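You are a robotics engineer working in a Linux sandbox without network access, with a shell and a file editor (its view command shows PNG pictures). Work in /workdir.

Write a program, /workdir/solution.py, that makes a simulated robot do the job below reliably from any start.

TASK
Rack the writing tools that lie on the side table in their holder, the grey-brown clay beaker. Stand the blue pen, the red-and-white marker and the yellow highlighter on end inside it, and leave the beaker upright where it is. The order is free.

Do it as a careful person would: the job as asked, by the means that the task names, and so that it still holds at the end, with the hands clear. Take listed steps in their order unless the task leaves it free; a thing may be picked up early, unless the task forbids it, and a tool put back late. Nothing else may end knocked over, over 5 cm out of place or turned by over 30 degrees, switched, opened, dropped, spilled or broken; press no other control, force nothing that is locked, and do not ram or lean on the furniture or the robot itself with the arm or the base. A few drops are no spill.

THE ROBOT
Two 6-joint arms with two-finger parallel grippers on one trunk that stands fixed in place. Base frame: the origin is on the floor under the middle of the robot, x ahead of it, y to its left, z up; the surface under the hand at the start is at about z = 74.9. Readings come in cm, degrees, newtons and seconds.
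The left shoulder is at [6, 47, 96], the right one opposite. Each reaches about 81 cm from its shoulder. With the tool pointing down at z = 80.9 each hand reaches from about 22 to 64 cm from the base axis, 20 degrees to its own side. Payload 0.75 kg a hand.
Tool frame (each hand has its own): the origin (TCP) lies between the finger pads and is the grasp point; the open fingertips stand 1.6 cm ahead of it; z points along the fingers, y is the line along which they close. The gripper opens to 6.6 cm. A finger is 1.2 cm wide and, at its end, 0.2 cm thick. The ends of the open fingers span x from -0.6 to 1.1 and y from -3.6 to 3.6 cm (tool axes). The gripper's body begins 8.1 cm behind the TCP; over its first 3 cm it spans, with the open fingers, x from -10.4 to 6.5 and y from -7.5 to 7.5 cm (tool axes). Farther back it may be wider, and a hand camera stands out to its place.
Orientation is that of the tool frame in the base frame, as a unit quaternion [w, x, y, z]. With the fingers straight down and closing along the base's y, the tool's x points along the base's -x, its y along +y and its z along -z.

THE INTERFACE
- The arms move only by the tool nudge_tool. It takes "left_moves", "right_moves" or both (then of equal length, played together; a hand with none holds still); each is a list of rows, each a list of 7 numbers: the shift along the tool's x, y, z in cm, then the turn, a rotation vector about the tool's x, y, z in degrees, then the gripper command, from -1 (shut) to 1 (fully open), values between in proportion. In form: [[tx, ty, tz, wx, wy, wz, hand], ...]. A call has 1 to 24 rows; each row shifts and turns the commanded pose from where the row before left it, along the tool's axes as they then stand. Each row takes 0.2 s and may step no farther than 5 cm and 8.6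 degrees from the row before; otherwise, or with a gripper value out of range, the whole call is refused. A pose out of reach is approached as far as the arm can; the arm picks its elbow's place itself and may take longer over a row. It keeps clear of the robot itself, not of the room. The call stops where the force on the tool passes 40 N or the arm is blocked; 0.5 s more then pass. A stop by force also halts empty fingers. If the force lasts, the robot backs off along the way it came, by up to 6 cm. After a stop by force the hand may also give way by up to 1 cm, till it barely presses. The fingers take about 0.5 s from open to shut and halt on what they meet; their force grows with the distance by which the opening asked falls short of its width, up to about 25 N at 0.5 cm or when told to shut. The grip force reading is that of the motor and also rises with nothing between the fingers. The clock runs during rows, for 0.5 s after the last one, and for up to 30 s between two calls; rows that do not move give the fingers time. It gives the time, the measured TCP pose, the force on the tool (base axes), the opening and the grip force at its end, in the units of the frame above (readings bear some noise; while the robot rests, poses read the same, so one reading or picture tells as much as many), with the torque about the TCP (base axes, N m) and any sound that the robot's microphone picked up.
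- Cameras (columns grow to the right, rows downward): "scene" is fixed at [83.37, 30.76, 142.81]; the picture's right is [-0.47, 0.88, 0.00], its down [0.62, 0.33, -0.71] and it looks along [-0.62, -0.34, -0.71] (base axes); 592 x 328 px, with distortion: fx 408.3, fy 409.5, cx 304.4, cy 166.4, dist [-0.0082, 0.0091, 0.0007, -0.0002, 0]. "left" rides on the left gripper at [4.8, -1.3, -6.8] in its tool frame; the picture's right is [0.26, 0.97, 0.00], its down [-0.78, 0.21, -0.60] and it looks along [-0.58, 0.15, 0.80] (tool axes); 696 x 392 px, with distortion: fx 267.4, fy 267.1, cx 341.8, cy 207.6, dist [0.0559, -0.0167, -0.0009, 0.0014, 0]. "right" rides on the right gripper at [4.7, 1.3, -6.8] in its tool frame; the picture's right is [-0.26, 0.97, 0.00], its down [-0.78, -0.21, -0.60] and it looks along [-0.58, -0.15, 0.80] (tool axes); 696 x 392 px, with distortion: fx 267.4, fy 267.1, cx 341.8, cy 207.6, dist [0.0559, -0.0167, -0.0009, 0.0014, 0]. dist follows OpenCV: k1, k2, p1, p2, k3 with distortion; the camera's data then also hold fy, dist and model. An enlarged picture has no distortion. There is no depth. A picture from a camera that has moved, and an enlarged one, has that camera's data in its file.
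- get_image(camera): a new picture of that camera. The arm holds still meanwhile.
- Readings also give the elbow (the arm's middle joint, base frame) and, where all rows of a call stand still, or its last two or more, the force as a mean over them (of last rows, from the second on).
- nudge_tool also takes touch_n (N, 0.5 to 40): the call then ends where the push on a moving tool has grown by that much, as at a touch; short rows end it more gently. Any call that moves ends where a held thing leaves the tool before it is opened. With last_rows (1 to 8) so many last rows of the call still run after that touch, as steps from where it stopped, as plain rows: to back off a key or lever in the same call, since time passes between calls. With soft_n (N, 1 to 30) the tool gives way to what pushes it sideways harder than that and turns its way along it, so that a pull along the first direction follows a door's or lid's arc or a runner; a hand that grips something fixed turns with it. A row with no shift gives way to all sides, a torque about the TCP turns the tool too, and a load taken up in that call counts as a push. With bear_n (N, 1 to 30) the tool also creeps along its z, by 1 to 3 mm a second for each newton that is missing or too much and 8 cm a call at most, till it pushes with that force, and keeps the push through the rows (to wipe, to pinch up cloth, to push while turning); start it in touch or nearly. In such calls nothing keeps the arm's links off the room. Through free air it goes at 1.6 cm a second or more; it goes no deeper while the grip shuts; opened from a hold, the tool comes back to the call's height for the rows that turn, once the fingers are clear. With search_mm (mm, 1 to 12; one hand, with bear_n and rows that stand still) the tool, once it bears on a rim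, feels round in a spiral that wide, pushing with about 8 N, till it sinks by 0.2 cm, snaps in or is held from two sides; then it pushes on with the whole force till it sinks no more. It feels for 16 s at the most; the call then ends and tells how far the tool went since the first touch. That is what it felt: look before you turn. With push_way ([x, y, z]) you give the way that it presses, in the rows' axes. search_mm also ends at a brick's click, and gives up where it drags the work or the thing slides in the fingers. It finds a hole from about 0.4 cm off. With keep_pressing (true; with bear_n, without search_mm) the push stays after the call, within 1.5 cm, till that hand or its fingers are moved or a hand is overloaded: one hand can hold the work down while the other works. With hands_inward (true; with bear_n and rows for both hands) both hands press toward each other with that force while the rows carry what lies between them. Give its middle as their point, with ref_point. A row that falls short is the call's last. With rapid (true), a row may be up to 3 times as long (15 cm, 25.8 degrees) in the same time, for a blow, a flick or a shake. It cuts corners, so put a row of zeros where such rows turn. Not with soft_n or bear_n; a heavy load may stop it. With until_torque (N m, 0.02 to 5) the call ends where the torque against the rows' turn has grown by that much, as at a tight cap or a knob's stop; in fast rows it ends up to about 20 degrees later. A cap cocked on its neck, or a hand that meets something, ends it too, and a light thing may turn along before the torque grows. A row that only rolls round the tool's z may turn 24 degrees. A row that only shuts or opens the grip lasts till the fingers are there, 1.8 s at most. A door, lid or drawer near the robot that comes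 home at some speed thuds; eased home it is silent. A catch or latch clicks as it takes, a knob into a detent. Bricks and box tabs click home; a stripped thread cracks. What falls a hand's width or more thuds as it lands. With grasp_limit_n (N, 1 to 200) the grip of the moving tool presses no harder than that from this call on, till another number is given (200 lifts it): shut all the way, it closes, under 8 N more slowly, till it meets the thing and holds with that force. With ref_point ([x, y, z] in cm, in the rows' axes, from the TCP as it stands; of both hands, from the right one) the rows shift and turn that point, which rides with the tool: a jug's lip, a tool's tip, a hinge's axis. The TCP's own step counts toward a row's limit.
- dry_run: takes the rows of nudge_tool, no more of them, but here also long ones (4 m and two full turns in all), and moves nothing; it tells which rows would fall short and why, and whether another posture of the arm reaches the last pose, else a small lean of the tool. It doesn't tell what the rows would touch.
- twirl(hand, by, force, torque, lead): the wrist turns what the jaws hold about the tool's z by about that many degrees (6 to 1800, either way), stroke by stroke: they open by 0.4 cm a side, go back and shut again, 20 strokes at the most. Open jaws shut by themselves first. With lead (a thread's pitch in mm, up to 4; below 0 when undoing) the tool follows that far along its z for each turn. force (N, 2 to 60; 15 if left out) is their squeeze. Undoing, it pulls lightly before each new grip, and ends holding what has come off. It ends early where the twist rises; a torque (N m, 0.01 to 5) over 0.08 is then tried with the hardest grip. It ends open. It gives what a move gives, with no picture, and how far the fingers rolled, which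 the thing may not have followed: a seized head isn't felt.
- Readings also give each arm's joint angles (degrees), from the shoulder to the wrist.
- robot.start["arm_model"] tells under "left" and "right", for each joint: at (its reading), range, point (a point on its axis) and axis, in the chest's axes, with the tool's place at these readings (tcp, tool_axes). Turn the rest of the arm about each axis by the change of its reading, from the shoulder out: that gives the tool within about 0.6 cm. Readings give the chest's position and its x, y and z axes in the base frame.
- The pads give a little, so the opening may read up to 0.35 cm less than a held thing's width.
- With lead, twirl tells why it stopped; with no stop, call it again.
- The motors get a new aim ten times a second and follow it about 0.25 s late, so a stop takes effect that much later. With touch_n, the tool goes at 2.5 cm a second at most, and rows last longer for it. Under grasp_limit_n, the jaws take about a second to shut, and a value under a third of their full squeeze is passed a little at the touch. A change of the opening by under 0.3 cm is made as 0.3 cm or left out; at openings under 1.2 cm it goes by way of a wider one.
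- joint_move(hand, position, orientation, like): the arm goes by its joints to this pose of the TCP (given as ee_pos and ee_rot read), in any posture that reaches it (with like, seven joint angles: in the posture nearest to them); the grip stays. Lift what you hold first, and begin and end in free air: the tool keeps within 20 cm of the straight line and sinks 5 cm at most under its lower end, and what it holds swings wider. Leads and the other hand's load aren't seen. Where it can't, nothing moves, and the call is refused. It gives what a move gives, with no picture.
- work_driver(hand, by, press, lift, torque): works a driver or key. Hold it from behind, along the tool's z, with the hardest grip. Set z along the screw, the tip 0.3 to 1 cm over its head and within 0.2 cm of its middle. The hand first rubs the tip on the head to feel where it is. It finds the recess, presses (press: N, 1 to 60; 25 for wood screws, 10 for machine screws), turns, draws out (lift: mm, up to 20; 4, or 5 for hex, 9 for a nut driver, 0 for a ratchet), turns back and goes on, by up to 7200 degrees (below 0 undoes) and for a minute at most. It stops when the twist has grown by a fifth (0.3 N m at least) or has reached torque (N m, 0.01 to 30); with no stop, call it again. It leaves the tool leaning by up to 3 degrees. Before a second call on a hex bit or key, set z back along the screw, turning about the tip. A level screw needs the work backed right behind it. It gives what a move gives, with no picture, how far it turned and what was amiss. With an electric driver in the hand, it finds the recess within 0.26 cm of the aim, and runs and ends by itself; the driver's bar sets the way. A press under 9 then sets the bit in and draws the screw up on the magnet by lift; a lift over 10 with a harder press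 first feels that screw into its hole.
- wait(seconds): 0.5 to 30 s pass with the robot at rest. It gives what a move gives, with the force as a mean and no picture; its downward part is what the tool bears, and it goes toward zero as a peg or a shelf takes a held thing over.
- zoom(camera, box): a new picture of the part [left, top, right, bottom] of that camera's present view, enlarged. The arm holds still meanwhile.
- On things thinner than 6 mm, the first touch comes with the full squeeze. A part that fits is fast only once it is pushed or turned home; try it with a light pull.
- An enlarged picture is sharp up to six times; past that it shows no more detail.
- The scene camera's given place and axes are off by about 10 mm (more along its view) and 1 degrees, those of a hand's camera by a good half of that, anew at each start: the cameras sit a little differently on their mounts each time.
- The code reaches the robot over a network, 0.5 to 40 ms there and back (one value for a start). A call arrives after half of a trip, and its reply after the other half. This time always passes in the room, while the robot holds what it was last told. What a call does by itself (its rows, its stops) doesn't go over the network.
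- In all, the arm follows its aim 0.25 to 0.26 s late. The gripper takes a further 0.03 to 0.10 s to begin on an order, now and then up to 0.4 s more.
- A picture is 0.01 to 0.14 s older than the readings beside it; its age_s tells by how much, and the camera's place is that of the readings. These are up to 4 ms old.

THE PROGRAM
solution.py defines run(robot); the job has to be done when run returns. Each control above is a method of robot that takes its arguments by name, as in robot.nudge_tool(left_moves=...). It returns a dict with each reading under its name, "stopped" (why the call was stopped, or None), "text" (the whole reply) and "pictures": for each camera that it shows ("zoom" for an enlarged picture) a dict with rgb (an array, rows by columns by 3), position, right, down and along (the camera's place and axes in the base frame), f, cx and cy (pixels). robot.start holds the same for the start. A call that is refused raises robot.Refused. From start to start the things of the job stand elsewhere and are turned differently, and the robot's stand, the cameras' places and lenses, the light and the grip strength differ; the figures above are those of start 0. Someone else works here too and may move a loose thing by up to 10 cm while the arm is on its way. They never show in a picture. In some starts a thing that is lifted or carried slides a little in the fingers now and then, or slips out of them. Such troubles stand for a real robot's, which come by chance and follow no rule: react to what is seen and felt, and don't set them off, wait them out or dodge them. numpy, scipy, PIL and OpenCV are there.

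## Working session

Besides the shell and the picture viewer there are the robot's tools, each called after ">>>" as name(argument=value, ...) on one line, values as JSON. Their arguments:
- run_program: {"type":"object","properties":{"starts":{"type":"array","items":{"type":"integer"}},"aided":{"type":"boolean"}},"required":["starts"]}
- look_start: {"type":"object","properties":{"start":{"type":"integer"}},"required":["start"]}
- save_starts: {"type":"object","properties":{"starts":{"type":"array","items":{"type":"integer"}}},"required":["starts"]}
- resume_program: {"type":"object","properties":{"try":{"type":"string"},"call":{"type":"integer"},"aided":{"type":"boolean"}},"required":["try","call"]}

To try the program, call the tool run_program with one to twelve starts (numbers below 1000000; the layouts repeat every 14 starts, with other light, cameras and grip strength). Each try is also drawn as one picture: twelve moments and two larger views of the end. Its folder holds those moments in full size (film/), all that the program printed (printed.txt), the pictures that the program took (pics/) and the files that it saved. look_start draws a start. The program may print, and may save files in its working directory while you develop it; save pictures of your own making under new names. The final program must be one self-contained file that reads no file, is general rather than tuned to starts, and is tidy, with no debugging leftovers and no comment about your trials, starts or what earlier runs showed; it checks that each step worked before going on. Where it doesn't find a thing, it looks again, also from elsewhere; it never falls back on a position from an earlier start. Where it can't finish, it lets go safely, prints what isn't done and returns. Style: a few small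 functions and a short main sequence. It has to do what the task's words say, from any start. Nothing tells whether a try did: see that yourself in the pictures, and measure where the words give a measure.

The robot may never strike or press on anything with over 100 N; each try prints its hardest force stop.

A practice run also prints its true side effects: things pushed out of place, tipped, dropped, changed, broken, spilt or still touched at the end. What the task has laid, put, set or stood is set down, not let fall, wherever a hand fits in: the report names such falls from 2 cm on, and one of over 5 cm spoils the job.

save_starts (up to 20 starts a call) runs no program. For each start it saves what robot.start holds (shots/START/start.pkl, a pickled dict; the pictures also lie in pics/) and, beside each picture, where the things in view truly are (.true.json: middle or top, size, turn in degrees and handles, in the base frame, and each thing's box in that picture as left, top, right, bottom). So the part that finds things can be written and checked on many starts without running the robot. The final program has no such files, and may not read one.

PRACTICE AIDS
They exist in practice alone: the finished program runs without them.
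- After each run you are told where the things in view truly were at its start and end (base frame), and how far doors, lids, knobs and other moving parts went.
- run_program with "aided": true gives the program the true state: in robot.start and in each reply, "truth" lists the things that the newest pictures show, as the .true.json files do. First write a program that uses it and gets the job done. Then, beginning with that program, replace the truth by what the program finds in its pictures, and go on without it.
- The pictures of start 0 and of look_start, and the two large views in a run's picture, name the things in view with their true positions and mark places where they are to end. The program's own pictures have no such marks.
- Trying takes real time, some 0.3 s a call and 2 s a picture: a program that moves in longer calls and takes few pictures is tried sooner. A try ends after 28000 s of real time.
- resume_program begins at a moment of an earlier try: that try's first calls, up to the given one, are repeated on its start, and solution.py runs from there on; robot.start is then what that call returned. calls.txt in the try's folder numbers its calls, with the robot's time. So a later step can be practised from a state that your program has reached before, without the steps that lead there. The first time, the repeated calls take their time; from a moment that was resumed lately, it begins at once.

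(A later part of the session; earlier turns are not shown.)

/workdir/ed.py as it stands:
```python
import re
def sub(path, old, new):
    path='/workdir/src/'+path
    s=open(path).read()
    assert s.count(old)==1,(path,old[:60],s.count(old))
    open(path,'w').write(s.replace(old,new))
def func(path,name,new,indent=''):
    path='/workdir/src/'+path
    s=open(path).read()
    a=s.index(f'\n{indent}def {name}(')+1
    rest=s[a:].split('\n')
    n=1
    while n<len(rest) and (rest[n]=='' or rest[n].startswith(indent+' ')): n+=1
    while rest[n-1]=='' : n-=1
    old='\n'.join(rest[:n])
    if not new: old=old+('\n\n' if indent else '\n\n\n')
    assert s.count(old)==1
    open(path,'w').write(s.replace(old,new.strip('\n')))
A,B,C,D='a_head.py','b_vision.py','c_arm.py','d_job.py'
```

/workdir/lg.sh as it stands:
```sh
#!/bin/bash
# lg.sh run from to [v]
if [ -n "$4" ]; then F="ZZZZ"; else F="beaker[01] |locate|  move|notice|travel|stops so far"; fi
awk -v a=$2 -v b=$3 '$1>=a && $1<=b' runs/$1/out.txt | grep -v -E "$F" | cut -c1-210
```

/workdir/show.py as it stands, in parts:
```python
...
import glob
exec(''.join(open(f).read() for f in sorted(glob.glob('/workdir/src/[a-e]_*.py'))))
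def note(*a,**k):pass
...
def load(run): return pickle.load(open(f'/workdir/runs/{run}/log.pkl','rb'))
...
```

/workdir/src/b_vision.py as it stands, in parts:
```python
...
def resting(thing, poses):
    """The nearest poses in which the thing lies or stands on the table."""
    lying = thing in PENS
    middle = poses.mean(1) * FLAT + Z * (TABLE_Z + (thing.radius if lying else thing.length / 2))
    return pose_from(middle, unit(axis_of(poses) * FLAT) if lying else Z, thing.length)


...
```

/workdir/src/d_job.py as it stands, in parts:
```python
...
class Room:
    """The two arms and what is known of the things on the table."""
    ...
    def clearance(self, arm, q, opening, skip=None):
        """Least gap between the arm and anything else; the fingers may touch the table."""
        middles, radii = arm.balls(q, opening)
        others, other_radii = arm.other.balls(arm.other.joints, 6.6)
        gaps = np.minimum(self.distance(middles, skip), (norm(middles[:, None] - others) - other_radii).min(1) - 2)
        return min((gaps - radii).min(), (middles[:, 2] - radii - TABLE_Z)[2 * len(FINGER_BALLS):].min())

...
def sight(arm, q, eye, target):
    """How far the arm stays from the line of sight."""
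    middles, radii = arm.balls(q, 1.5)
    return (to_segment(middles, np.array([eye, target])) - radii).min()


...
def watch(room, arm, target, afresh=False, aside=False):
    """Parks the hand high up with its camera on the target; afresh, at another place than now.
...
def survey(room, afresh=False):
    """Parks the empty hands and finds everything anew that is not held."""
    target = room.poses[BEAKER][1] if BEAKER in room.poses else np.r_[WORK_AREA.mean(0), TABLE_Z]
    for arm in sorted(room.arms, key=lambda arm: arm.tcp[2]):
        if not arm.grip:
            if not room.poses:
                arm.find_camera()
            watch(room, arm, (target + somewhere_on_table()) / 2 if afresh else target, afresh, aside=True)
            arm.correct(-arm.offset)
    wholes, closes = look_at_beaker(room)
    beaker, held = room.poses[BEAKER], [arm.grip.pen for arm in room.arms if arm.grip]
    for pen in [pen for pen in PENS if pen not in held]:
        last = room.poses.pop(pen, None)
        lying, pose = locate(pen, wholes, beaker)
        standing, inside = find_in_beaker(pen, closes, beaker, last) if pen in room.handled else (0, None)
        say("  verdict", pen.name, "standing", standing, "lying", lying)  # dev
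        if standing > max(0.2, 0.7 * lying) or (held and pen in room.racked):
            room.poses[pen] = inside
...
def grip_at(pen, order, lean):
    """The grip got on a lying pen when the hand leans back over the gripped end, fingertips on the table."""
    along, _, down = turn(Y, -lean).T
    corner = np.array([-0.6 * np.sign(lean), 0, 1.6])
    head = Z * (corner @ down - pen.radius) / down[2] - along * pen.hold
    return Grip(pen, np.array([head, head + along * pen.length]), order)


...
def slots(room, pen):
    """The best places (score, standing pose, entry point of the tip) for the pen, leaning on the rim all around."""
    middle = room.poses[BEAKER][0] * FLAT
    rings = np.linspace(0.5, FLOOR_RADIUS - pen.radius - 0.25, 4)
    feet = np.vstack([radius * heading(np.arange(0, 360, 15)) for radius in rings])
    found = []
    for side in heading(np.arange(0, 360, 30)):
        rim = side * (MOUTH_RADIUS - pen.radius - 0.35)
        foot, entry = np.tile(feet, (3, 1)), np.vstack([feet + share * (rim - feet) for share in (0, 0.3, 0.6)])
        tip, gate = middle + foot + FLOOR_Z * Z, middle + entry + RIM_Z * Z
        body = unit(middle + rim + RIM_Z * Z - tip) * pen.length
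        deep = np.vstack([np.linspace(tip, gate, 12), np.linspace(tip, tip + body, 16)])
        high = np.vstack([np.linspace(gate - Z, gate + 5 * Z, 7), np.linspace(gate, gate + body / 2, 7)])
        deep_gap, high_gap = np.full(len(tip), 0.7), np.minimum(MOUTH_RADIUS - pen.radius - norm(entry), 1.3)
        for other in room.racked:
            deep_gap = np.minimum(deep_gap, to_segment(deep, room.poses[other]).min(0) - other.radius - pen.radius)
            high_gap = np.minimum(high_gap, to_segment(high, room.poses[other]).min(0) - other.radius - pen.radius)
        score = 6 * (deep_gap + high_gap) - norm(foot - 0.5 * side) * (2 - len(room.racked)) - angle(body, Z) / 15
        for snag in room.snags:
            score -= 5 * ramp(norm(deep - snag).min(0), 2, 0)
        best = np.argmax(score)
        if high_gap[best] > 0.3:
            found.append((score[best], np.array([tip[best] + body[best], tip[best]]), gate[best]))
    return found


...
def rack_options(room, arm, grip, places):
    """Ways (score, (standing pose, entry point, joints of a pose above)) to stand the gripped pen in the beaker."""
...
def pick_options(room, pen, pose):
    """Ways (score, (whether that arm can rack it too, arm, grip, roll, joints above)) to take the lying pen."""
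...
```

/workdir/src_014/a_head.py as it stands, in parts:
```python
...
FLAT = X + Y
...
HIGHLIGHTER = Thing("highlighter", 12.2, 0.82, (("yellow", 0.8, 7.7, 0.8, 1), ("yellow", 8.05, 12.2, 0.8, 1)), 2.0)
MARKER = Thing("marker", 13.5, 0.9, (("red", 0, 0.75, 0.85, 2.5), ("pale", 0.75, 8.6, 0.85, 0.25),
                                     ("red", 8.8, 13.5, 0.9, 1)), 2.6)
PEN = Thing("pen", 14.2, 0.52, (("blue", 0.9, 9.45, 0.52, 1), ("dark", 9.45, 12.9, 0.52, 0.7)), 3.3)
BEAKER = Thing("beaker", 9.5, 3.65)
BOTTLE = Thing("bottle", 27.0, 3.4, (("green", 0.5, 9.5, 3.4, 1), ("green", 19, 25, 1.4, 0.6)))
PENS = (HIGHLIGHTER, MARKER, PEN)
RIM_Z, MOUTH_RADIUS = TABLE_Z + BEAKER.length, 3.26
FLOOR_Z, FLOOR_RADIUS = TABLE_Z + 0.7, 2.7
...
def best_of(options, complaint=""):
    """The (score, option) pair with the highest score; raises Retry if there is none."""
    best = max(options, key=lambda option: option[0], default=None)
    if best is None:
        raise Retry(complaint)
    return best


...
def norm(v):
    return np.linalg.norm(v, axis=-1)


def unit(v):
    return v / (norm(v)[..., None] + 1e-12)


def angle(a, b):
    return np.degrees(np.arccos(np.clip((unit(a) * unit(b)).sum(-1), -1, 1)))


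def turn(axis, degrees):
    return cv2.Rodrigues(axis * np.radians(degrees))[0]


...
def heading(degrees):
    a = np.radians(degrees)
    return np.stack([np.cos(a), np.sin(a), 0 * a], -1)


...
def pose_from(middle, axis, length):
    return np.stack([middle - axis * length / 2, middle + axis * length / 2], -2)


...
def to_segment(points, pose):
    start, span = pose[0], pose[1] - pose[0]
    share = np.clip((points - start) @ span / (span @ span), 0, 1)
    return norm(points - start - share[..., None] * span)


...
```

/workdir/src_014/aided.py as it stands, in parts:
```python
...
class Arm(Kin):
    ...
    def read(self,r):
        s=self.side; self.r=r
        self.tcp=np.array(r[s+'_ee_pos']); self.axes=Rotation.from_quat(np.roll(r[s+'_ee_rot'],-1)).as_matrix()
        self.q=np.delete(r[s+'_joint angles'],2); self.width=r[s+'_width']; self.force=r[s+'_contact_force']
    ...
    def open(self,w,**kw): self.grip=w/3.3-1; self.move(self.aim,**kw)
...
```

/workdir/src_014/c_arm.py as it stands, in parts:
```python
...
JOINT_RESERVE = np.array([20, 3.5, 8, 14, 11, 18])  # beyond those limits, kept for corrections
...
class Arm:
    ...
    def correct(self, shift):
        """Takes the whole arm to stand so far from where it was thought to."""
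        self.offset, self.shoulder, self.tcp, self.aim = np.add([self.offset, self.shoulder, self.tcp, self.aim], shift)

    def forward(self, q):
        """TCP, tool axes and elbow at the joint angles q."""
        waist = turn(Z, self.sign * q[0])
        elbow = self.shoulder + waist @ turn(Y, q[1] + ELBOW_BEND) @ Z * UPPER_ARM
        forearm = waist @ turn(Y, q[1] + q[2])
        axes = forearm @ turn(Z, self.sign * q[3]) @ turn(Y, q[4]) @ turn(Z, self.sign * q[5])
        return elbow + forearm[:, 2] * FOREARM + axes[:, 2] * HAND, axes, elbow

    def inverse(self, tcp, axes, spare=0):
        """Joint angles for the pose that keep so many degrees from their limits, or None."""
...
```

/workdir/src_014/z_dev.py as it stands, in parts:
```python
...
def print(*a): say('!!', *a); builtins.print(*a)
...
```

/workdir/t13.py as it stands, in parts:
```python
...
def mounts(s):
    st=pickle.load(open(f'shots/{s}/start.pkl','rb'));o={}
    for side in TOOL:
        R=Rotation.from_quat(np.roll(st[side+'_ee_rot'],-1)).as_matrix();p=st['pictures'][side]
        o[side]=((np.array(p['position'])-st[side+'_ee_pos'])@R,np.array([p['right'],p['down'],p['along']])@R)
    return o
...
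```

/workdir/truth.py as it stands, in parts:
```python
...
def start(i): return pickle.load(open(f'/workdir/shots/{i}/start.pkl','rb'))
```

```bash
cd /workdir && cat > t23.py <<'E'
import pickle,glob,numpy as np,sys
def d(rel):
    r=rel[np.argsort(rel[:,2])];a=(r[1]-r[0]);s=r[1,:2]/np.linalg.norm(r[1,:2])
    return np.degrees(np.arctan2(s[1],s[0])),r[0,:2]@s,np.degrees(np.arccos(a[2]/np.linalg.norm(a)))
for name in('highlighter','marker'):
  o=[]
  for f in sorted(glob.glob('runs/01[345]_*/log.pkl')):
    L=pickle.load(open(f,'rb'));r=None
    for e in L:
        if e['thing']==name and e['tag']=='release': r=d(e['kw']['rel'])
        if e['thing']==name and e['tag']=='racked' and r and sum(e['kw']['support'])>.4:
            n=d(e['kw']['rel']);o.append(f"{f[5:17].replace('start','')} dir {r[0]:4.0f} {(n[0]-r[0]+180)%360-180:+4.0f} foot {r[1]:4.1f}>{n[1]:4.1f} tilt {r[2]:2.0f}>{n[2]:2.0f}");r=None
  print(name)
  for i in range(0,len(o),3): print(' | '.join(o[i:i+3]))
E
python3 t23.py; ls *.py; python3 -c "
import json;print(json.load(open('shots/0/pics/000_scene.true.json')))" | cut -c1-900
```

```text
highlighter
013_1/l dir  180   -3 foot  0.5> 0.5 tilt 11>12 | 013_10/ dir -118   -0 foot  0.5> 0.8 tilt 11> 9 | 013_11/ dir   90  +14 foot  0.3> 0.4 tilt 12>11
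013_12/ dir   57   -2 foot  0.4> 0.5 tilt 11>12 | 013_13/ dir  121  +14 foot  0.5> 0.8 tilt 12>12 | 013_14/ dir -179   +2 foot  0.5> 0.2 tilt 11>14
013_3/l dir   30  -31 foot  0.7> 0.1 tilt 11>14 | 013_4/l dir  117   +4 foot  0.4> 0.7 tilt 11>11 | 013_5/l dir  152   -0 foot  0.5> 0.5 tilt 12>12
013_7/l dir  150   +4 foot  0.4> 0.6 tilt 11>11 | 013_8/l dir   58   -2 foot  0.4> 0.4 tilt 11>12 | 013_9/l dir  151  -30 foot  0.1> 0.7 tilt 12>11
014_10/ dir -120   -2 foot  0.5> 0.5 tilt 11>11 | 014_15/ dir  178   -1 foot  0.5> 0.5 tilt 11>12 | 014_16/ dir   57   +6 foot  0.4>-0.4 tilt 11>17
014_17/ dir   27  -12 foot  0.6> 0.4 tilt 12>12 | 014_18/ dir  147  -51 foot  0.5> 0.6 tilt 11>12 | 014_19/ dir  146   +3 foot  0.5> 0.7 tilt 12>10
014_20/ dir -149   +1 foot  0.5> 0.4 tilt 11>13 | 014_21/ dir  147   +9 foot  0.5> 1.1 tilt 11> 9 | 014_22/ dir  117   +3 foot  0.6> 0.6 tilt 11>11
014_23/ dir  149  -16 foot  0.3> 0.1 tilt 11>14 | 014_3/l dir   28   -8 foot  0.8> 0.0 tilt 11>14 | 014_7/l dir  149   +5 foot  0.5> 0.4 tilt 11>13
015_24/ dir -117   +3 foot  0.7> 0.7 tilt 10>11 | 015_25/ dir   90  +19 foot  0.2> 0.6 tilt 11>11 | 015_26/ dir -151   -3 foot  0.5> 0.3 tilt 11>13
015_27/ dir   91   +3 foot  0.6> 0.6 tilt 10>10 | 015_28/ dir -179   +8 foot  0.4> 0.6 tilt 11>12 | 015_29/ dir -149   -4 foot  0.6> 0.6 tilt 11>12
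015_30/ dir   87   -1 foot  0.4> 0.7 tilt 10>10 | 015_31/ dir   27  -47 foot  0.8> 0.3 tilt 11>13 | 015_32/ dir  180   -6 foot  0.6> 0.5 tilt 10>11
015_33/ dir  149  -10 foot  0.3> 0.9 tilt 11>10 | 015_34/ dir   91   -1 foot  0.5> 0.4 tilt 11>12 | 015_35/ dir  149   -2 foot  0.5> 0.2 tilt 11>14
marker
013_1/l dir  -27   -5 foot  1.2> 1.5 tilt  6> 5 | 013_10/ dir  162  +27 foot -0.5>-0.8 tilt 18>20 | 013_11/ dir  -89   -2 foot  1.3> 1.8 tilt  6> 4
013_12/ dir -148   -3 foot  1.1> 1.1 tilt  7> 8 | 013_13/ dir  -87   +2 foot  0.9> 1.2 tilt  7> 1 | 013_14/ dir  -62  -18 foot  1.2> 0.9 tilt  7>10
013_3/l dir  -81  -22 foot  1.4> 0.1 tilt  5> 9 | 013_4/l dir  -94  +12 foot  1.1> 1.8 tilt  8> 3 | 013_5/l dir  -64   +6 foot  0.9> 1.6 tilt  9> 4
013_7/l dir -131  -57 foot  0.9>-0.6 tilt 10>19 | 013_8/l dir -119   +4 foot  1.2> 1.3 tilt  7> 6 | 013_9/l dir  -89   -7 foot  1.4> 1.3 tilt  6> 3
014_10/ dir  163   +4 foot -0.7>-0.4 tilt 18>17 | 014_15/ dir  -63  -29 foot  0.8> 0.6 tilt  8>11 | 014_16/ dir  146  +26 foot  1.5> 1.8 tilt  5> 0
014_17/ dir -121  -22 foot  1.2> 0.7 tilt  6> 7 | 014_18/ dir  -89   -3 foot  1.4> 1.4 tilt  6> 0 | 014_19/ dir  -58   +7 foot  1.0> 1.0 tilt  8> 5
014_20/ dir  126   -7 foot  0.9> 1.2 tilt  8> 8 | 014_21/ dir    7  +20 foot  0.4>-0.1 tilt 12>16 | 014_22/ dir  -92  +20 foot  1.1> 0.8 tilt  7> 1
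014_23/ dir  -94  -19 foot  1.1> 1.2 tilt  7> 8 | 014_3/l dir  -88  -28 foot  1.4>-0.1 tilt  4> 8 | 014_7/l dir  -93   +3 foot  0.9> 1.3 tilt  8> 6
015_24/ dir  163  +11 foot -0.8>-0.6 tilt 18>19 | 015_25/ dir  -83   +6 foot  0.5> 0.8 tilt 10>10 | 015_26/ dir  -70  -18 foot -0.8>-1.7 tilt 18>25
015_27/ dir  -66   -4 foot  1.2> 1.3 tilt  6> 8 | 015_28/ dir  -66   -0 foot -0.6> 0.4 tilt 18>13 | 015_29/ dir  161  +16 foot  1.2> 1.1 tilt  7> 9
015_30/ dir  -95  +10 foot  0.9> 1.5 tilt  7> 5 | 015_31/ dir -134   +8 foot  0.1>-0.2 tilt 13>15 | 015_32/ dir  100   +7 foot -0.9>-0.8 tilt 18>20
015_33/ dir  -73 -101 foot  0.8>-0.4 tilt  7>17 | 015_34/ dir  -93   +4 foot  1.2> 1.1 tilt  5> 2 | 015_35/ dir -125  -30 foot  0.8>-1.0 tilt  8>22
e1.py
e2.py
e3.py
e4.py
ed.py
lm.py
mont.py
show.py
sol_dev_backup.py
solution.py
t1.py
t10.py
t11.py
t12.py
t13.py
t14.py
t15.py
t16.py
t17.py
t18.py
t19.py
t2.py
t20.py
t21.py
t22.py
t23.py
t3.py
t4.py
t5.py
t6.py
t7.py
t8.py
t9.py
truth.py
{'time_s': 0.0, 'things': [{'name': 'pen', 'centre': [40.5, -8.5, 75.4], 'size': [14.2, 1.2, 1.0], 'yaw': -173.0, 'tilt': 0, 'foot_top_z': [74.9, 75.9], 'box': [226, 174, 258, 222]}, {'name': 'clay beaker', 'centre': [54.2, 8.2, 79.6], 'size': [7.4, 7.2, 9.5], 'yaw': 111.0, 'tilt': 0, 'foot_top_z': [74.9, 84.4], 'box': [250, 236, 295, 298]}, {'name': 'marker pen', 'centre': [36.6, 3.2, 75.8], 'size': [13.5, 2.0, 1.8], 'yaw': -66.0, 'tilt': 0, 'foot_top_z': [74.9, 76.7], 'box': [267, 197, 332, 210]}, {'name': 'highlighter', 'centre': [40.4, 16.3, 75.7], 'size': [12.2, 1.7, 1.7], 'yaw': 11.0, 'tilt': 0, 'foot_top_z': [74.9, 76.6], 'box': [338, 215, 359, 270]}, {'name': 'lid', 'centre': [60.9, -13.2, 101.2], 'size': [3.2, 3.2, 1.6], 'yaw': -20.0, 'tilt': 0, 'foot_top_z': [100.4, 102.0], 'box': [100, 153, 127,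 176]}, {'name': 'glass water bottle', 'centre': [60.9, -13.2, 88.3], 'size': [6.8,
```

```bash
cd /workdir && cat > t24.py <<'E'
"""planner simulation: t24.py 'old=>new' ... (text replacements on the source)"""
import glob,sys,json,pickle
src=''.join(open(f).read() for f in sorted(glob.glob('/workdir/src/[a-e]_*.py')))
for a in sys.argv[1:]:
    o,n=a.split('=>');assert src.count(o)==1,o;src=src.replace(o,n)
exec(src)
def note(*a,**k):pass
def say(*a):pass
from multiprocessing import Pool
cv2.setNumThreads(1)
NM={PEN:'pen',MARKER:'marker pen',HIGHLIGHTER:'highlighter',BEAKER:'clay beaker',BOTTLE:'glass water bottle'}
def travel(room,arm,q): arm.joints=q;arm.tcp,arm.axes,_=arm.forward(q)
def job(k):
    s=k%14;r=np.random.default_rng(k)
    class R: start=pickle.load(open(f'shots/{s}/start.pkl','rb'))
    room=Room(R);T={t['name']:t for j in glob.glob(f'shots/{s}/pics/*.true.json') for t in json.load(open(j))['things']}
    sh=r.normal(size=3)*FLAT*.7
    for th,n in NM.items():
        room.poses[th]=resting(th,pose_from(np.array(T[n]['centre'])+sh+(th is BOTTLE)*r.normal(size=3),heading(T[n]['yaw']),th.length)[None])[0]
    for arm in room.arms: watch(room,arm,room.poses[BEAKER][1],aside=True)
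    out=[]
    for pen in PENS:
        sc,(direct,arm,grip,roll,_)=best_of(pick_options(room,pen,room.poses[pen]));del room.poses[pen]
        c=[(arm,grip)] if direct else [(a,grip_at(pen,1,l)) for a in room.arms for l in (27,18,9)]
        places=slots(room,pen)
        sc,(arm,grip,standing,gate)=best_of((o[0],(a,g,*o[1][:2])) for a,g in c for o in rack_options(room,a,g,places))
        _,(standing,gate,above)=best_of(rack_options(room,arm,grip,places))
        axes=arm.forward(above)[1];q=arm.inverse(standing[1]-axes@grip.pose[1],axes,-JOINT_RESERVE)
        deep=np.vstack([np.linspace(standing[1],gate,12),np.linspace(*standing,16)])
        dg=min([to_segment(deep,room.poses[o]).min()-o.radius-pen.radius for o in room.racked],default=1)
        side=unit((standing[0]-room.poses[BEAKER][0])*FLAT);b=room.poses[BEAKER][0]*FLAT
        out.append((direct,dg,room.clearance(arm,q,2*pen.radius+1,pen),sight(arm,q,room.scene_eye,room.poses[BEAKER][1]),np.degrees(np.arctan2(side[1],side[0])),angle(standing[0]-standing[1],Z),roll,arm.sign))
        u=r.normal(size=3),r.random()
        side=turn(Z,u[0][0]*14)@side;foot=standing[1]*FLAT-b+.3*u[0][[1,2,0]]*FLAT
        if pen is MARKER and u[1]<.25: foot=-.8*side
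        foot=unit(foot)*min(norm(foot),FLOOR_RADIUS-pen.radius)+b+FLOOR_Z*Z
        room.poses[pen]=np.array([foot,foot+pen.length*unit(b+side*(MOUTH_RADIUS-pen.radius)+RIM_Z*Z-foot)]);room.racked.add(pen)
    return out
def safe(k):
    try: return job(k)
    except Retry: print('FAIL',k);return [[np.nan]*8]*3
with Pool(2) as P: a=np.array(P.map(safe,range(56),1),float)
for k in range(14): print(k,' | '.join(' '.join(f"{'' if o[0] else '*'}{'R' if o[7]>0 else 'L'}{o[4]:4.0f}/{o[5]:2.0f}"+(f" {o[1]:4.1f} {o[2]:4.1f}" if j else '') for j,o in enumerate(a[i])) for i in (k,k+14,k+28)))
for j in range(3): print(PENS[j].name,'indirect',(a[:,j,0]==0).sum(),'deep',np.nanpercentile(a[:,j,1],[0,10,25,50]).round(2),'finger',np.nanpercentile(a[:,j,2],[0,10,25,50]).round(2),'hidden',(a[:,j,3]<1).sum(),'roll',np.nanmean(abs(a[:,j,6])).round(1),'tilt',np.nanmean(a[:,j,5]).round(1))
E
time OMP_NUM_THREADS=1 python3 t24.py
```

```text
multiprocessing.pool.RemoteTraceback: 
"""
Traceback (most recent call last):
  File "/workdir/t24.py", line 40, in safe
    try: return job(k)
                ~~~^^^
  File "/workdir/t24.py", line 19, in job
    room.poses[th]=resting(th,pose_from(np.array(T[n]['centre'])+sh+(th is BOTTLE)*r.normal(size=3),heading(T[n]['yaw']),th.length)[None])[0]
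                                                 ~^^^
KeyError: 'glass water bottle'
"""

The above exception was the direct cause of the following exception:

Traceback (most recent call last):
  File "/workdir/t24.py", line 42, in <module>
    with Pool(2) as P: a=np.array(P.map(safe,range(56),1),float)
                                  ~~~~~^^^^^^^^^^^^^^^^^^
KeyError: 'glass water bottle'

real	2m10.478s
user	4m17.240s
sys	0m0.240s
```

```bash
cd /workdir && sed -i "s/BOTTLE:'glass water bottle'/BOTTLE:'lid'/" t24.py && time OMP_NUM_THREADS=1 python3 t24.py && OMP_NUM_THREADS=1 python3 t24.py 'yield score + len(above) / 2 - abs(down[3]) / 100=>yield score + len(above) / 2 - abs(down[3]) / 100 + 3 * (len(room.racked) < 2) * unit((standing[0] - rim) * FLAT)[0]' 'score = 6 * (deep_gap + high_gap)=>score = 6 * (deep_gap + np.minimum(deep_gap, 0) + high_gap)' '2.5 * min(gaps[0], 0.8)=>4 * min(gaps[0], 0.8)'
```

```text
0 L 180/10 L 102/18 -0.0  0.6 R -96/ 5  0.6  1.2 | L 180/10 R-132/18  0.6  0.4 R -66/ 5  0.5 -0.1 | L 180/10 L 102/18  0.3  0.6 R -48/ 8  0.6  0.7
1 L 180/10 R -34/ 6  0.0  0.7 R-126/ 5  0.5  1.2 | L 180/10 R -44/16  0.5  0.5 R-136/14  0.5  0.4 | L 180/10 R -64/ 6 -0.1  0.6 R -84/ 5  0.4  1.2
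2 L  90/10 R -60/ 5  0.3  1.2 R-150/ 6  0.4  1.4 | L 120/10 R 168/18 -0.2  0.5 R -77/17  0.4  0.6 | L  90/10 R -90/ 5  0.1  1.2 R 180/ 3  0.5  1.5
3 L  90/10 L -90/ 5 -0.0  1.2 R-138/ 8  0.6  0.4 | L  60/10 L-120/ 5  0.3  1.3 *L 150/ 3  0.6  0.6 | L  30/10 L 108/18  0.1  0.7 R-166/19  0.5  0.6
4 L 120/10 R-162/18  0.3  0.4 R -46/19  0.5  0.6 | L 120/10 R -94/ 6 -0.1  1.2 R 180/ 3  0.4  0.9 | L 120/10 R -97/ 7  0.5  1.1 R 168/ 8  0.7  1.2
5 L 150/10 R-102/18  0.3  0.5 R-144/ 5  0.0  0.2 | L 150/10 R   0/ 5 -0.2  1.0 R-166/14  0.6  1.0 | L 150/10 R   0/ 5  0.1  0.8 R-167/17  0.7  0.8
6 L-150/10 L -14/16  0.3  0.3 L  46/21  0.3  0.4 | L-150/10 L -42/18  0.6 -0.0 L 108/ 8  0.6  0.0 | L 180/10 L   4/ 6  0.3  0.4 L  96/ 5  0.7 -0.1
7 R 150/10 R-132/18  0.3  0.4 R-175/23 -0.6 -0.2 | R 150/10 R-162/18  0.2 -0.3 L  71/11  0.1 -0.1 | R 150/10 R -74/16  0.5 -0.0 R  13/17  0.4 -0.2
8 L  60/10 L -86/ 6  0.0  1.2 R 144/ 5  0.5  1.5 | L  90/10 L -90/ 5  0.0  1.2 R-144/ 5  0.6  1.5 | L  60/10 L-150/ 5 -0.2  1.3 R -60/ 3  0.7  0.9
9 L 150/10 R -90/ 5 -0.4  0.9 R 178/23 -0.3 -0.0 | L 150/10 R-132/18  0.2  0.4 R 155/20 -1.2 -0.4 | L 150/10 R -34/ 6  0.2  0.8 R-120/ 3  0.5  0.5
10 L-120/10 L-168/18  0.4  0.5 L  77/17  0.6  0.9 | L 180/10 L-102/18  0.2  0.5 L  90/ 3  0.8  1.1 | L 180/10 L 102/18  0.6  0.6 R-131/11  0.3  0.6
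11 L  90/10 R -86/ 6 -0.2  1.0 R 180/ 6  0.3  1.5 | L  90/10 R -94/ 6  0.0  0.8 R 134/14  0.7  1.0 | L  90/10 R 138/18 -0.1  0.4 R-107/17  0.5  0.8
12 L  60/10 R-120/ 5  0.2  1.3 R 150/ 3  0.8 -0.2 | L  60/10 R -48/18  0.1  0.6 R-150/ 3  0.5  1.6 | L  60/10 R -86/ 6  0.4  1.2 R-176/ 7  0.4  1.4
13 L 150/10 R -60/ 5  0.3  1.3 R-120/ 3  0.7  0.9 | L 150/10 R -34/ 6  0.3  1.2 R-126/ 5  0.7  1.3 | L-120/10 R -42/18  0.3  0.3 R 116/ 7  0.2  1.4
highlighter indirect 0 deep [1. 1. 1. 1.] finger [0.15 0.37 0.51 0.52] hidden 0 roll 4.7 tilt 10.2
marker indirect 0 deep [-0.39 -0.16  0.03  0.23] finger [-0.34  0.34  0.45  0.71] hidden 24 roll 7.6 tilt 10.8
pen indirect 1 deep [-1.17  0.16  0.37  0.5 ] finger [-0.36 -0.1   0.34  0.72] hidden 11 roll 4.7 tilt 9.5
0 L -30/10 R -78/18  0.5  0.4 R 131/11  0.4  1.0 | L -30/10 L  76/16  0.0  0.8 R-174/ 5  0.5  1.3 | L -30/10 L -78/18  0.2  0.6 R 128/ 9  0.3  1.2
1 L -30/10 R -76/16  0.1  0.6 R 158/ 9  0.5  1.3 | L -30/10 R -78/18  0.3  0.4 R 137/17  0.7  0.8 | L -30/10 R -78/18  0.4  0.4 R 128/ 9  0.1  1.3
2 L   0/10 R -48/18  0.1  0.4 R-134/19  0.5  0.6 | L   0/10 R  76/16  0.7  0.8 R 163/17  0.5  1.0 | L   0/10 R -48/18  0.2  0.3 R-114/ 5  0.5  1.5
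3 L   0/10 L -48/18  0.2  0.6 R-164/19  0.5  0.7 | L   0/10 L -48/18  0.4  0.5 *L 120/ 3  0.7  1.5 | L   0/10 L  48/18  0.1  0.5 R-120/ 3  0.7  1.4
4 L  90/10 R -30/ 3  0.2  0.8 R 164/19  0.6  0.7 | L  90/10 R -53/ 7 -0.0  1.0 R-150/ 3  0.5  1.5 | L  90/10 R -60/ 5  0.4  0.9 R-146/ 7  0.3  1.4
5 L 150/10 R-102/18  0.3  0.5 R-144/ 5  0.0  0.2 | L  60/10 R -48/18  0.2  0.6 R 156/ 5  0.5  1.5 | L 150/10 R   0/ 5  0.1  0.8 R-167/17  0.7  0.8
6 L   0/10 L -78/18  0.7  0.6 L  90/ 6  0.6  1.4 | L   0/10 L  83/ 7  0.1  0.9 L -74/19  0.7  0.9 | L   0/10 L -78/18  0.0  0.6 L  90/ 3  0.4  1.4
7 R   0/10 R  53/ 7  0.0  1.0 R 180/ 6  0.3  1.4 | R  60/10 R 108/18  0.6  0.4 R-136/19  0.6  0.6 | R   0/10 R  78/18  0.0  0.5 R-124/ 7  0.0  1.4
8 L  60/10 L -53/ 7  0.0  1.0 R-144/ 5  0.5  1.5 | L  60/10 L -86/ 6 -0.0  1.2 R 180/ 6  0.3  1.5 | L  60/10 L -48/18  0.1  0.7 R 114/ 5  0.6  1.5
9 L 150/10 R -15/14 -0.0  0.8 R-108/ 8  0.5  0.7 | L 150/10 R -30/ 3  0.2  0.8 R-120/ 3  0.6  0.9 | L 120/10 R -30/ 5  0.2  0.9 R-120/ 3  0.5  1.1
10 L -60/10 R-138/18  0.6  0.5 L 107/17  0.6  0.8 | L -60/10 L  86/ 6  0.4  1.1 R-146/ 7  0.5  1.1 | L -60/10 L  56/ 6  0.0  0.9 R-103/17  0.7  0.8
11 L   0/10 L  48/18  0.5  0.1 R -86/ 7  0.2  1.4 | L   0/10 L  48/18  0.1  0.1 R 163/17  0.7  1.0 | L   0/10 L  48/18  0.5  0.1 R-120/ 6  0.2  1.4
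12 L  30/10 R -48/18  0.5  0.6 R 154/ 7  0.3  1.4 | L  30/10 R -48/18  0.2  0.4 R-150/ 3  0.5  1.6 | L  30/10 R -48/18  0.5  0.6 R 154/ 7  0.2  1.0
13 L   0/10 R -48/18  0.3  0.5 R 120/ 3  0.5  1.5 | L   0/10 R -48/18 -0.1  0.5 R 120/ 6  0.3  1.4 | L   0/10 R -48/18  0.1  0.4 R  84/ 5  0.7  1.5
highlighter indirect 0 deep [1. 1. 1. 1.] finger [0.3  0.3  0.33 0.44] hidden 39 roll 4.7 tilt 10.2
marker indirect 0 deep [-0.11  0.01  0.11  0.23] finger [0.1  0.4  0.47 0.56] hidden 22 roll 6.4 tilt 13.7
pen indirect 1 deep [0.01 0.23 0.37 0.51] finger [0.17 0.76 0.98 1.33] hidden 10 roll 4.0 tilt 8.3
real	2m24.175s
user	4m43.964s
sys	0m0.113s
```

```bash
cd /workdir && for w in '4 * min(unit((standing[0] - rim) * FLAT)[0], 0)' '3 * min(unit((standing[0] - rim) * FLAT)[0], 0.5)' ; do OMP_NUM_THREADS=1 python3 t24.py "yield score + len(above) / 2 - abs(down[3]) / 100=>yield score + len(above) / 2 - abs(down[3]) / 100 + (len(room.racked) < 2) * $w" 'score = 6 * (deep_gap + high_gap)=>score = 6 * (deep_gap + np.minimum(deep_gap, 0) + high_gap)' '2.5 * min(gaps[0], 0.8)=>4 * min(gaps[0], 0.8)'; done
```

```text
0 L -90/10 L  86/ 6  0.1  0.8 R 180/ 6  0.5  1.3 | L -90/10 L  75/14  0.0  0.9 R 150/ 3  0.4  0.8 | L -90/10 L  90/ 3  0.3  1.3 R-103/17  0.7  0.7
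1 L -90/10 R 127/ 7 -0.0  0.3 R-144/ 5  0.4  0.0 | L -90/10 R  90/ 5  0.4  0.9 R-139/11  0.6  1.2 | L -90/10 R 120/ 3  0.2  0.8 R-150/ 3  0.4 -0.2
2 L  90/10 R -60/ 5  0.3  1.2 R-150/ 6  0.4  1.4 | L  90/10 R -18/18  0.0  0.7 R-133/17  0.7  0.8 | L  90/10 R -90/ 5  0.1  1.2 R 180/ 3  0.5  1.5
3 L  90/10 L -90/ 5 -0.0  1.2 R-138/ 8  0.6  0.4 | L  60/10 L -86/ 6  0.3  1.2 R-139/11  0.3 -0.2 | L  30/10 L -48/18  0.1  0.6 R-136/21  0.3  0.6
4 L  90/10 R -95/ 4  0.2  1.2 R 134/14  0.6  0.9 | L  90/10 R -86/ 6 -0.0  0.9 R 180/ 3  0.5  1.4 | L  90/10 R -94/ 6  0.4  1.2 R 174/ 5  0.7  1.2
5 L  90/10 R -60/ 3  0.2  1.3 R-150/ 3  0.6  1.5 | L  90/10 R -46/16  0.1  0.8 R-134/14  0.3  1.0 | L  90/10 R -60/ 3  0.3  1.3 R-150/ 3  0.6  1.5
6 L -90/10 L  86/ 6  0.3  1.1 L 134/14  0.7  1.1 | L -90/10 L  90/ 5  0.4  1.0 L 146/ 7  0.5  1.4 | L -90/10 L  60/ 3  0.2  1.3 L-134/19  0.7  0.8
7 R  90/10 R -65/ 4  0.1  1.2 R 104/19  0.2  0.8 | R  90/10 R-120/ 5  0.3  0.9 R 150/ 3  0.7  0.9 | R  90/10 R -95/ 4  0.2  0.9 R 180/ 3  0.3  0.9
8 L  90/10 L -90/ 5  0.1  1.2 R 144/ 5  0.4  1.5 | L  90/10 L -90/ 5  0.0  1.2 R-144/ 5  0.6  1.5 | L  90/10 L -90/ 3  0.1  1.3 R 174/ 5  0.7  1.5
9 L  90/10 R -83/ 7  0.1  1.1 R 146/ 7  0.5  1.1 | L 120/10 R -95/ 4  0.2  1.2 R 174/ 5  0.6  0.7 | L 120/10 R -64/ 6  0.2  0.9 R-150/ 3  0.4  0.9
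10 L -90/10 L  90/ 5  0.3  1.2 R 180/ 6  0.4  1.1 | L -90/10 L  90/ 5  0.4  0.8 L 146/ 7  0.5  1.3 | L -90/10 L  94/ 6  0.1  1.1 R-138/13  0.2  0.8
11 L  90/10 R -85/ 4  0.1  1.0 R 180/ 6  0.3  1.5 | L  90/10 R -94/ 6  0.0  0.8 R 134/14  0.7  1.0 | L  90/10 R -75/14 -0.0  0.6 R-133/17  0.3  0.8
12 L  60/10 R -86/ 6  0.2  1.2 R-176/ 7  0.5  1.1 | L  60/10 R -48/18  0.1  0.6 R-150/ 3  0.5  1.6 | L  60/10 R -86/ 6  0.4  1.2 R-176/ 7  0.4  1.4
13 L  90/10 R -90/ 5  0.4  0.9 R-146/ 7  0.5  1.4 | L -90/10 R  94/ 6  0.2  1.0 R-174/ 5  0.5  1.3 | L -90/10 R  90/ 3  0.3  1.2 R 144/ 5  0.6  1.3
highlighter indirect 0 deep [1. 1. 1. 1.] finger [0.12 0.33 0.33 0.38] hidden 8 roll 5.0 tilt 10.2
marker indirect 0 deep [-0.07  0.01  0.09  0.18] finger [0.27 0.65 0.82 1.14] hidden 40 roll 7.1 tilt 6.7
pen indirect 0 deep [0.22 0.32 0.42 0.51] finger [-0.19  0.68  0.85  1.2 ] hidden 1 roll 4.0 tilt 7.5
0 L -60/10 L  83/ 7  0.2  1.2 R-150/ 6  0.5  1.4 | L -60/10 L  75/14 -0.2  0.9 R-174/ 5  0.5  1.3 | L -60/10 L  85/ 4  0.2  1.3 R -74/19  0.8  0.6
1 L -60/10 R 120/ 3  0.3  0.8 R-150/ 3  0.5  0.7 | L -60/10 R  86/ 6  0.4  0.9 R 180/ 6  0.5  1.4 | L -60/10 R 115/ 4  0.3  1.0 R-156/ 5  0.6  0.8
2 L  60/10 R -56/ 6  0.2  1.2 R-150/ 6  0.4  1.4 | L  60/10 R -48/18  0.3  0.6 R-163/17  0.7  0.8 | L  60/10 R -86/ 6  0.1  1.2 R 180/ 3  0.5  1.5
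3 L  60/10 L -18/18  0.2  0.7 R-134/14  0.5  1.0 | L  60/10 L -53/ 7  0.3  1.1 R-139/11  0.4  0.9 | L  30/10 L -48/18  0.1  0.6 R-136/21  0.3  0.6
4 L  90/10 R -60/ 3  0.2  1.3 R-156/ 5  0.7  1.5 | L  90/10 R -86/ 6 -0.0  0.9 R 180/ 3  0.5  1.4 | L  90/10 R -60/ 5  0.4  0.9 R-146/ 7  0.3  1.4
5 L 150/10 R-102/18  0.3  0.5 R-144/ 5  0.0  0.2 | L  60/10 R -48/18  0.2  0.6 R 156/ 5  0.5  1.5 | L 150/10 R   0/ 5  0.1  0.8 R-167/17  0.7  0.8
6 L   0/10 L -78/18  0.7  0.6 L  90/ 6  0.6  1.4 | L   0/10 L  83/ 7  0.1  0.9 L -74/19  0.7  0.9 | L   0/10 L -78/18  0.0  0.6 L  90/ 3  0.4  1.4
7 R  60/10 R  80/ 7 -0.2  1.1 R 164/19  0.4  0.7 | R  60/10 R 108/18  0.6  0.4 R-136/19  0.6  0.6 | R  60/10 R -60/ 3  0.1  0.9 R-150/ 3  0.7  1.5
8 L  60/10 L -53/ 7  0.0  1.0 R-144/ 5  0.5  1.5 | L  60/10 L -86/ 6 -0.0  1.2 R 180/ 6  0.3  1.5 | L  60/10 L -48/18  0.1  0.7 R 114/ 5  0.6  1.5
9 L 150/10 R -90/ 3 -0.0  0.8 R-153/26 -0.0  0.2 | L 150/10 R -30/ 3  0.2  0.8 R-120/ 3  0.6  0.9 | L 120/10 R -64/ 6  0.2  0.9 R-150/ 3  0.4  0.9
10 L -60/10 R-138/18  0.6  0.5 L 107/17  0.6  0.8 | L -60/10 L  86/ 6  0.4  1.1 R-146/ 7  0.5  1.1 | L -60/10 L  90/ 5  0.0  1.2 R-103/17  0.6  0.8
11 L  60/10 R -48/18  0.2  0.5 R 114/ 5  0.8  1.5 | L  60/10 R -90/ 3  0.3  0.8 R 103/17  0.8  1.0 | L  60/10 R -48/18  0.1  0.5 R-164/14  0.7  1.0
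12 L  60/10 R -48/18  0.4  0.6 R 156/ 5  0.5  1.5 | L  60/10 R -48/18  0.1  0.6 R-150/ 3  0.5  1.6 | L  60/10 R -53/ 7  0.3  1.2 R-142/ 9  0.6  1.3
13 L  60/10 R -53/ 7  0.3  1.2 R-146/ 7  0.6  1.4 | L -60/10 R  56/ 6  0.0  0.9 R-103/17  0.5  0.9 | L -60/10 R  90/ 3  0.2  1.3 R-103/17  0.8  0.9
highlighter indirect 0 deep [1. 1. 1. 1.] finger [0.3  0.34 0.36 0.44] hidden 25 roll 5.0 tilt 10.2
marker indirect 0 deep [-0.15  0.01  0.08  0.24] finger [0.41 0.55 0.61 0.87] hidden 36 roll 6.9 tilt 9.7
pen indirect 0 deep [-0.05  0.29  0.42  0.51] finger [-0.15  0.67  0.89  1.33] hidden 5 roll 4.1 tilt 8.6
```

```bash
cd /workdir && cat > e5.py <<'E'
from ed import *
sub(D,'''        score = 6 * (deep_gap + high_gap) - norm(foot - 0.5 * side) * (2 - len(room.racked)) - angle(body, Z) / 15
''','''        score = 6 * (deep_gap + np.minimum(deep_gap, 0) + high_gap) - angle(body, Z) / 15
        if to_come := len(PENS) - 1 - len(room.racked):  # leave room for them, above all on the near side
            score -= to_come * norm(foot - 0.5 * side) + 4 * max(-side[0], 0)
''')
sub(D,"2.5 * min(gaps[0], 0.8)","4 * min(gaps[0], 0.8)")
sub(D,'''            arm.correct(-arm.offset)
    wholes''','''        if not arm.grip or norm(arm.offset) > 4.5:
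            arm.correct(-arm.offset)
    wholes''')
E
python3 e5.py; ./lg.sh 015_start29 160 177 v | grep beaker1; python3 show.py 4 450 015_start29:135,140,137,139,145,150,155
```

```text
  162   #132 beaker1 beaker [scene] score 0.77 tilt 0.19 TRUE-err [-0.6,-0.5,-0.6]
  162   #134 beaker1 beaker [left] score 0.92 tilt 2.16 TRUE-err [1.2,2.9,0.6]
  165   #137 beaker1 beaker [scene] score 0.45 tilt 0.67 TRUE-err [-1.5,1.9,-6.1]
  165   #139 beaker1 beaker [left] score 0.92 tilt 1.86 TRUE-err [1.2,2.9,0.6]
  168   #142 beaker1 beaker [scene] score 0.50 tilt 0.84 TRUE-err [-0.4,-0.9,0.1]
  168   #144 beaker1 beaker [left] score 0.92 tilt 2.43 TRUE-err [1.3,2.9,0.6]
  172   #147 beaker1 beaker [scene] score 0.49 tilt 0.62 TRUE-err [-0.9,0.5,-2.2]
  172   #149 beaker1 beaker [left] score 0.86 tilt 1.55 TRUE-err [1.2,2.9,0.6]
  176   #152 beaker1 beaker [scene] score 0.70 tilt 0.28 TRUE-err [-0.4,-0.9,0.2]
  176   #154 beaker1 beaker [left] score 0.81 tilt 1.92 TRUE-err [1.3,2.9,0.5]
```

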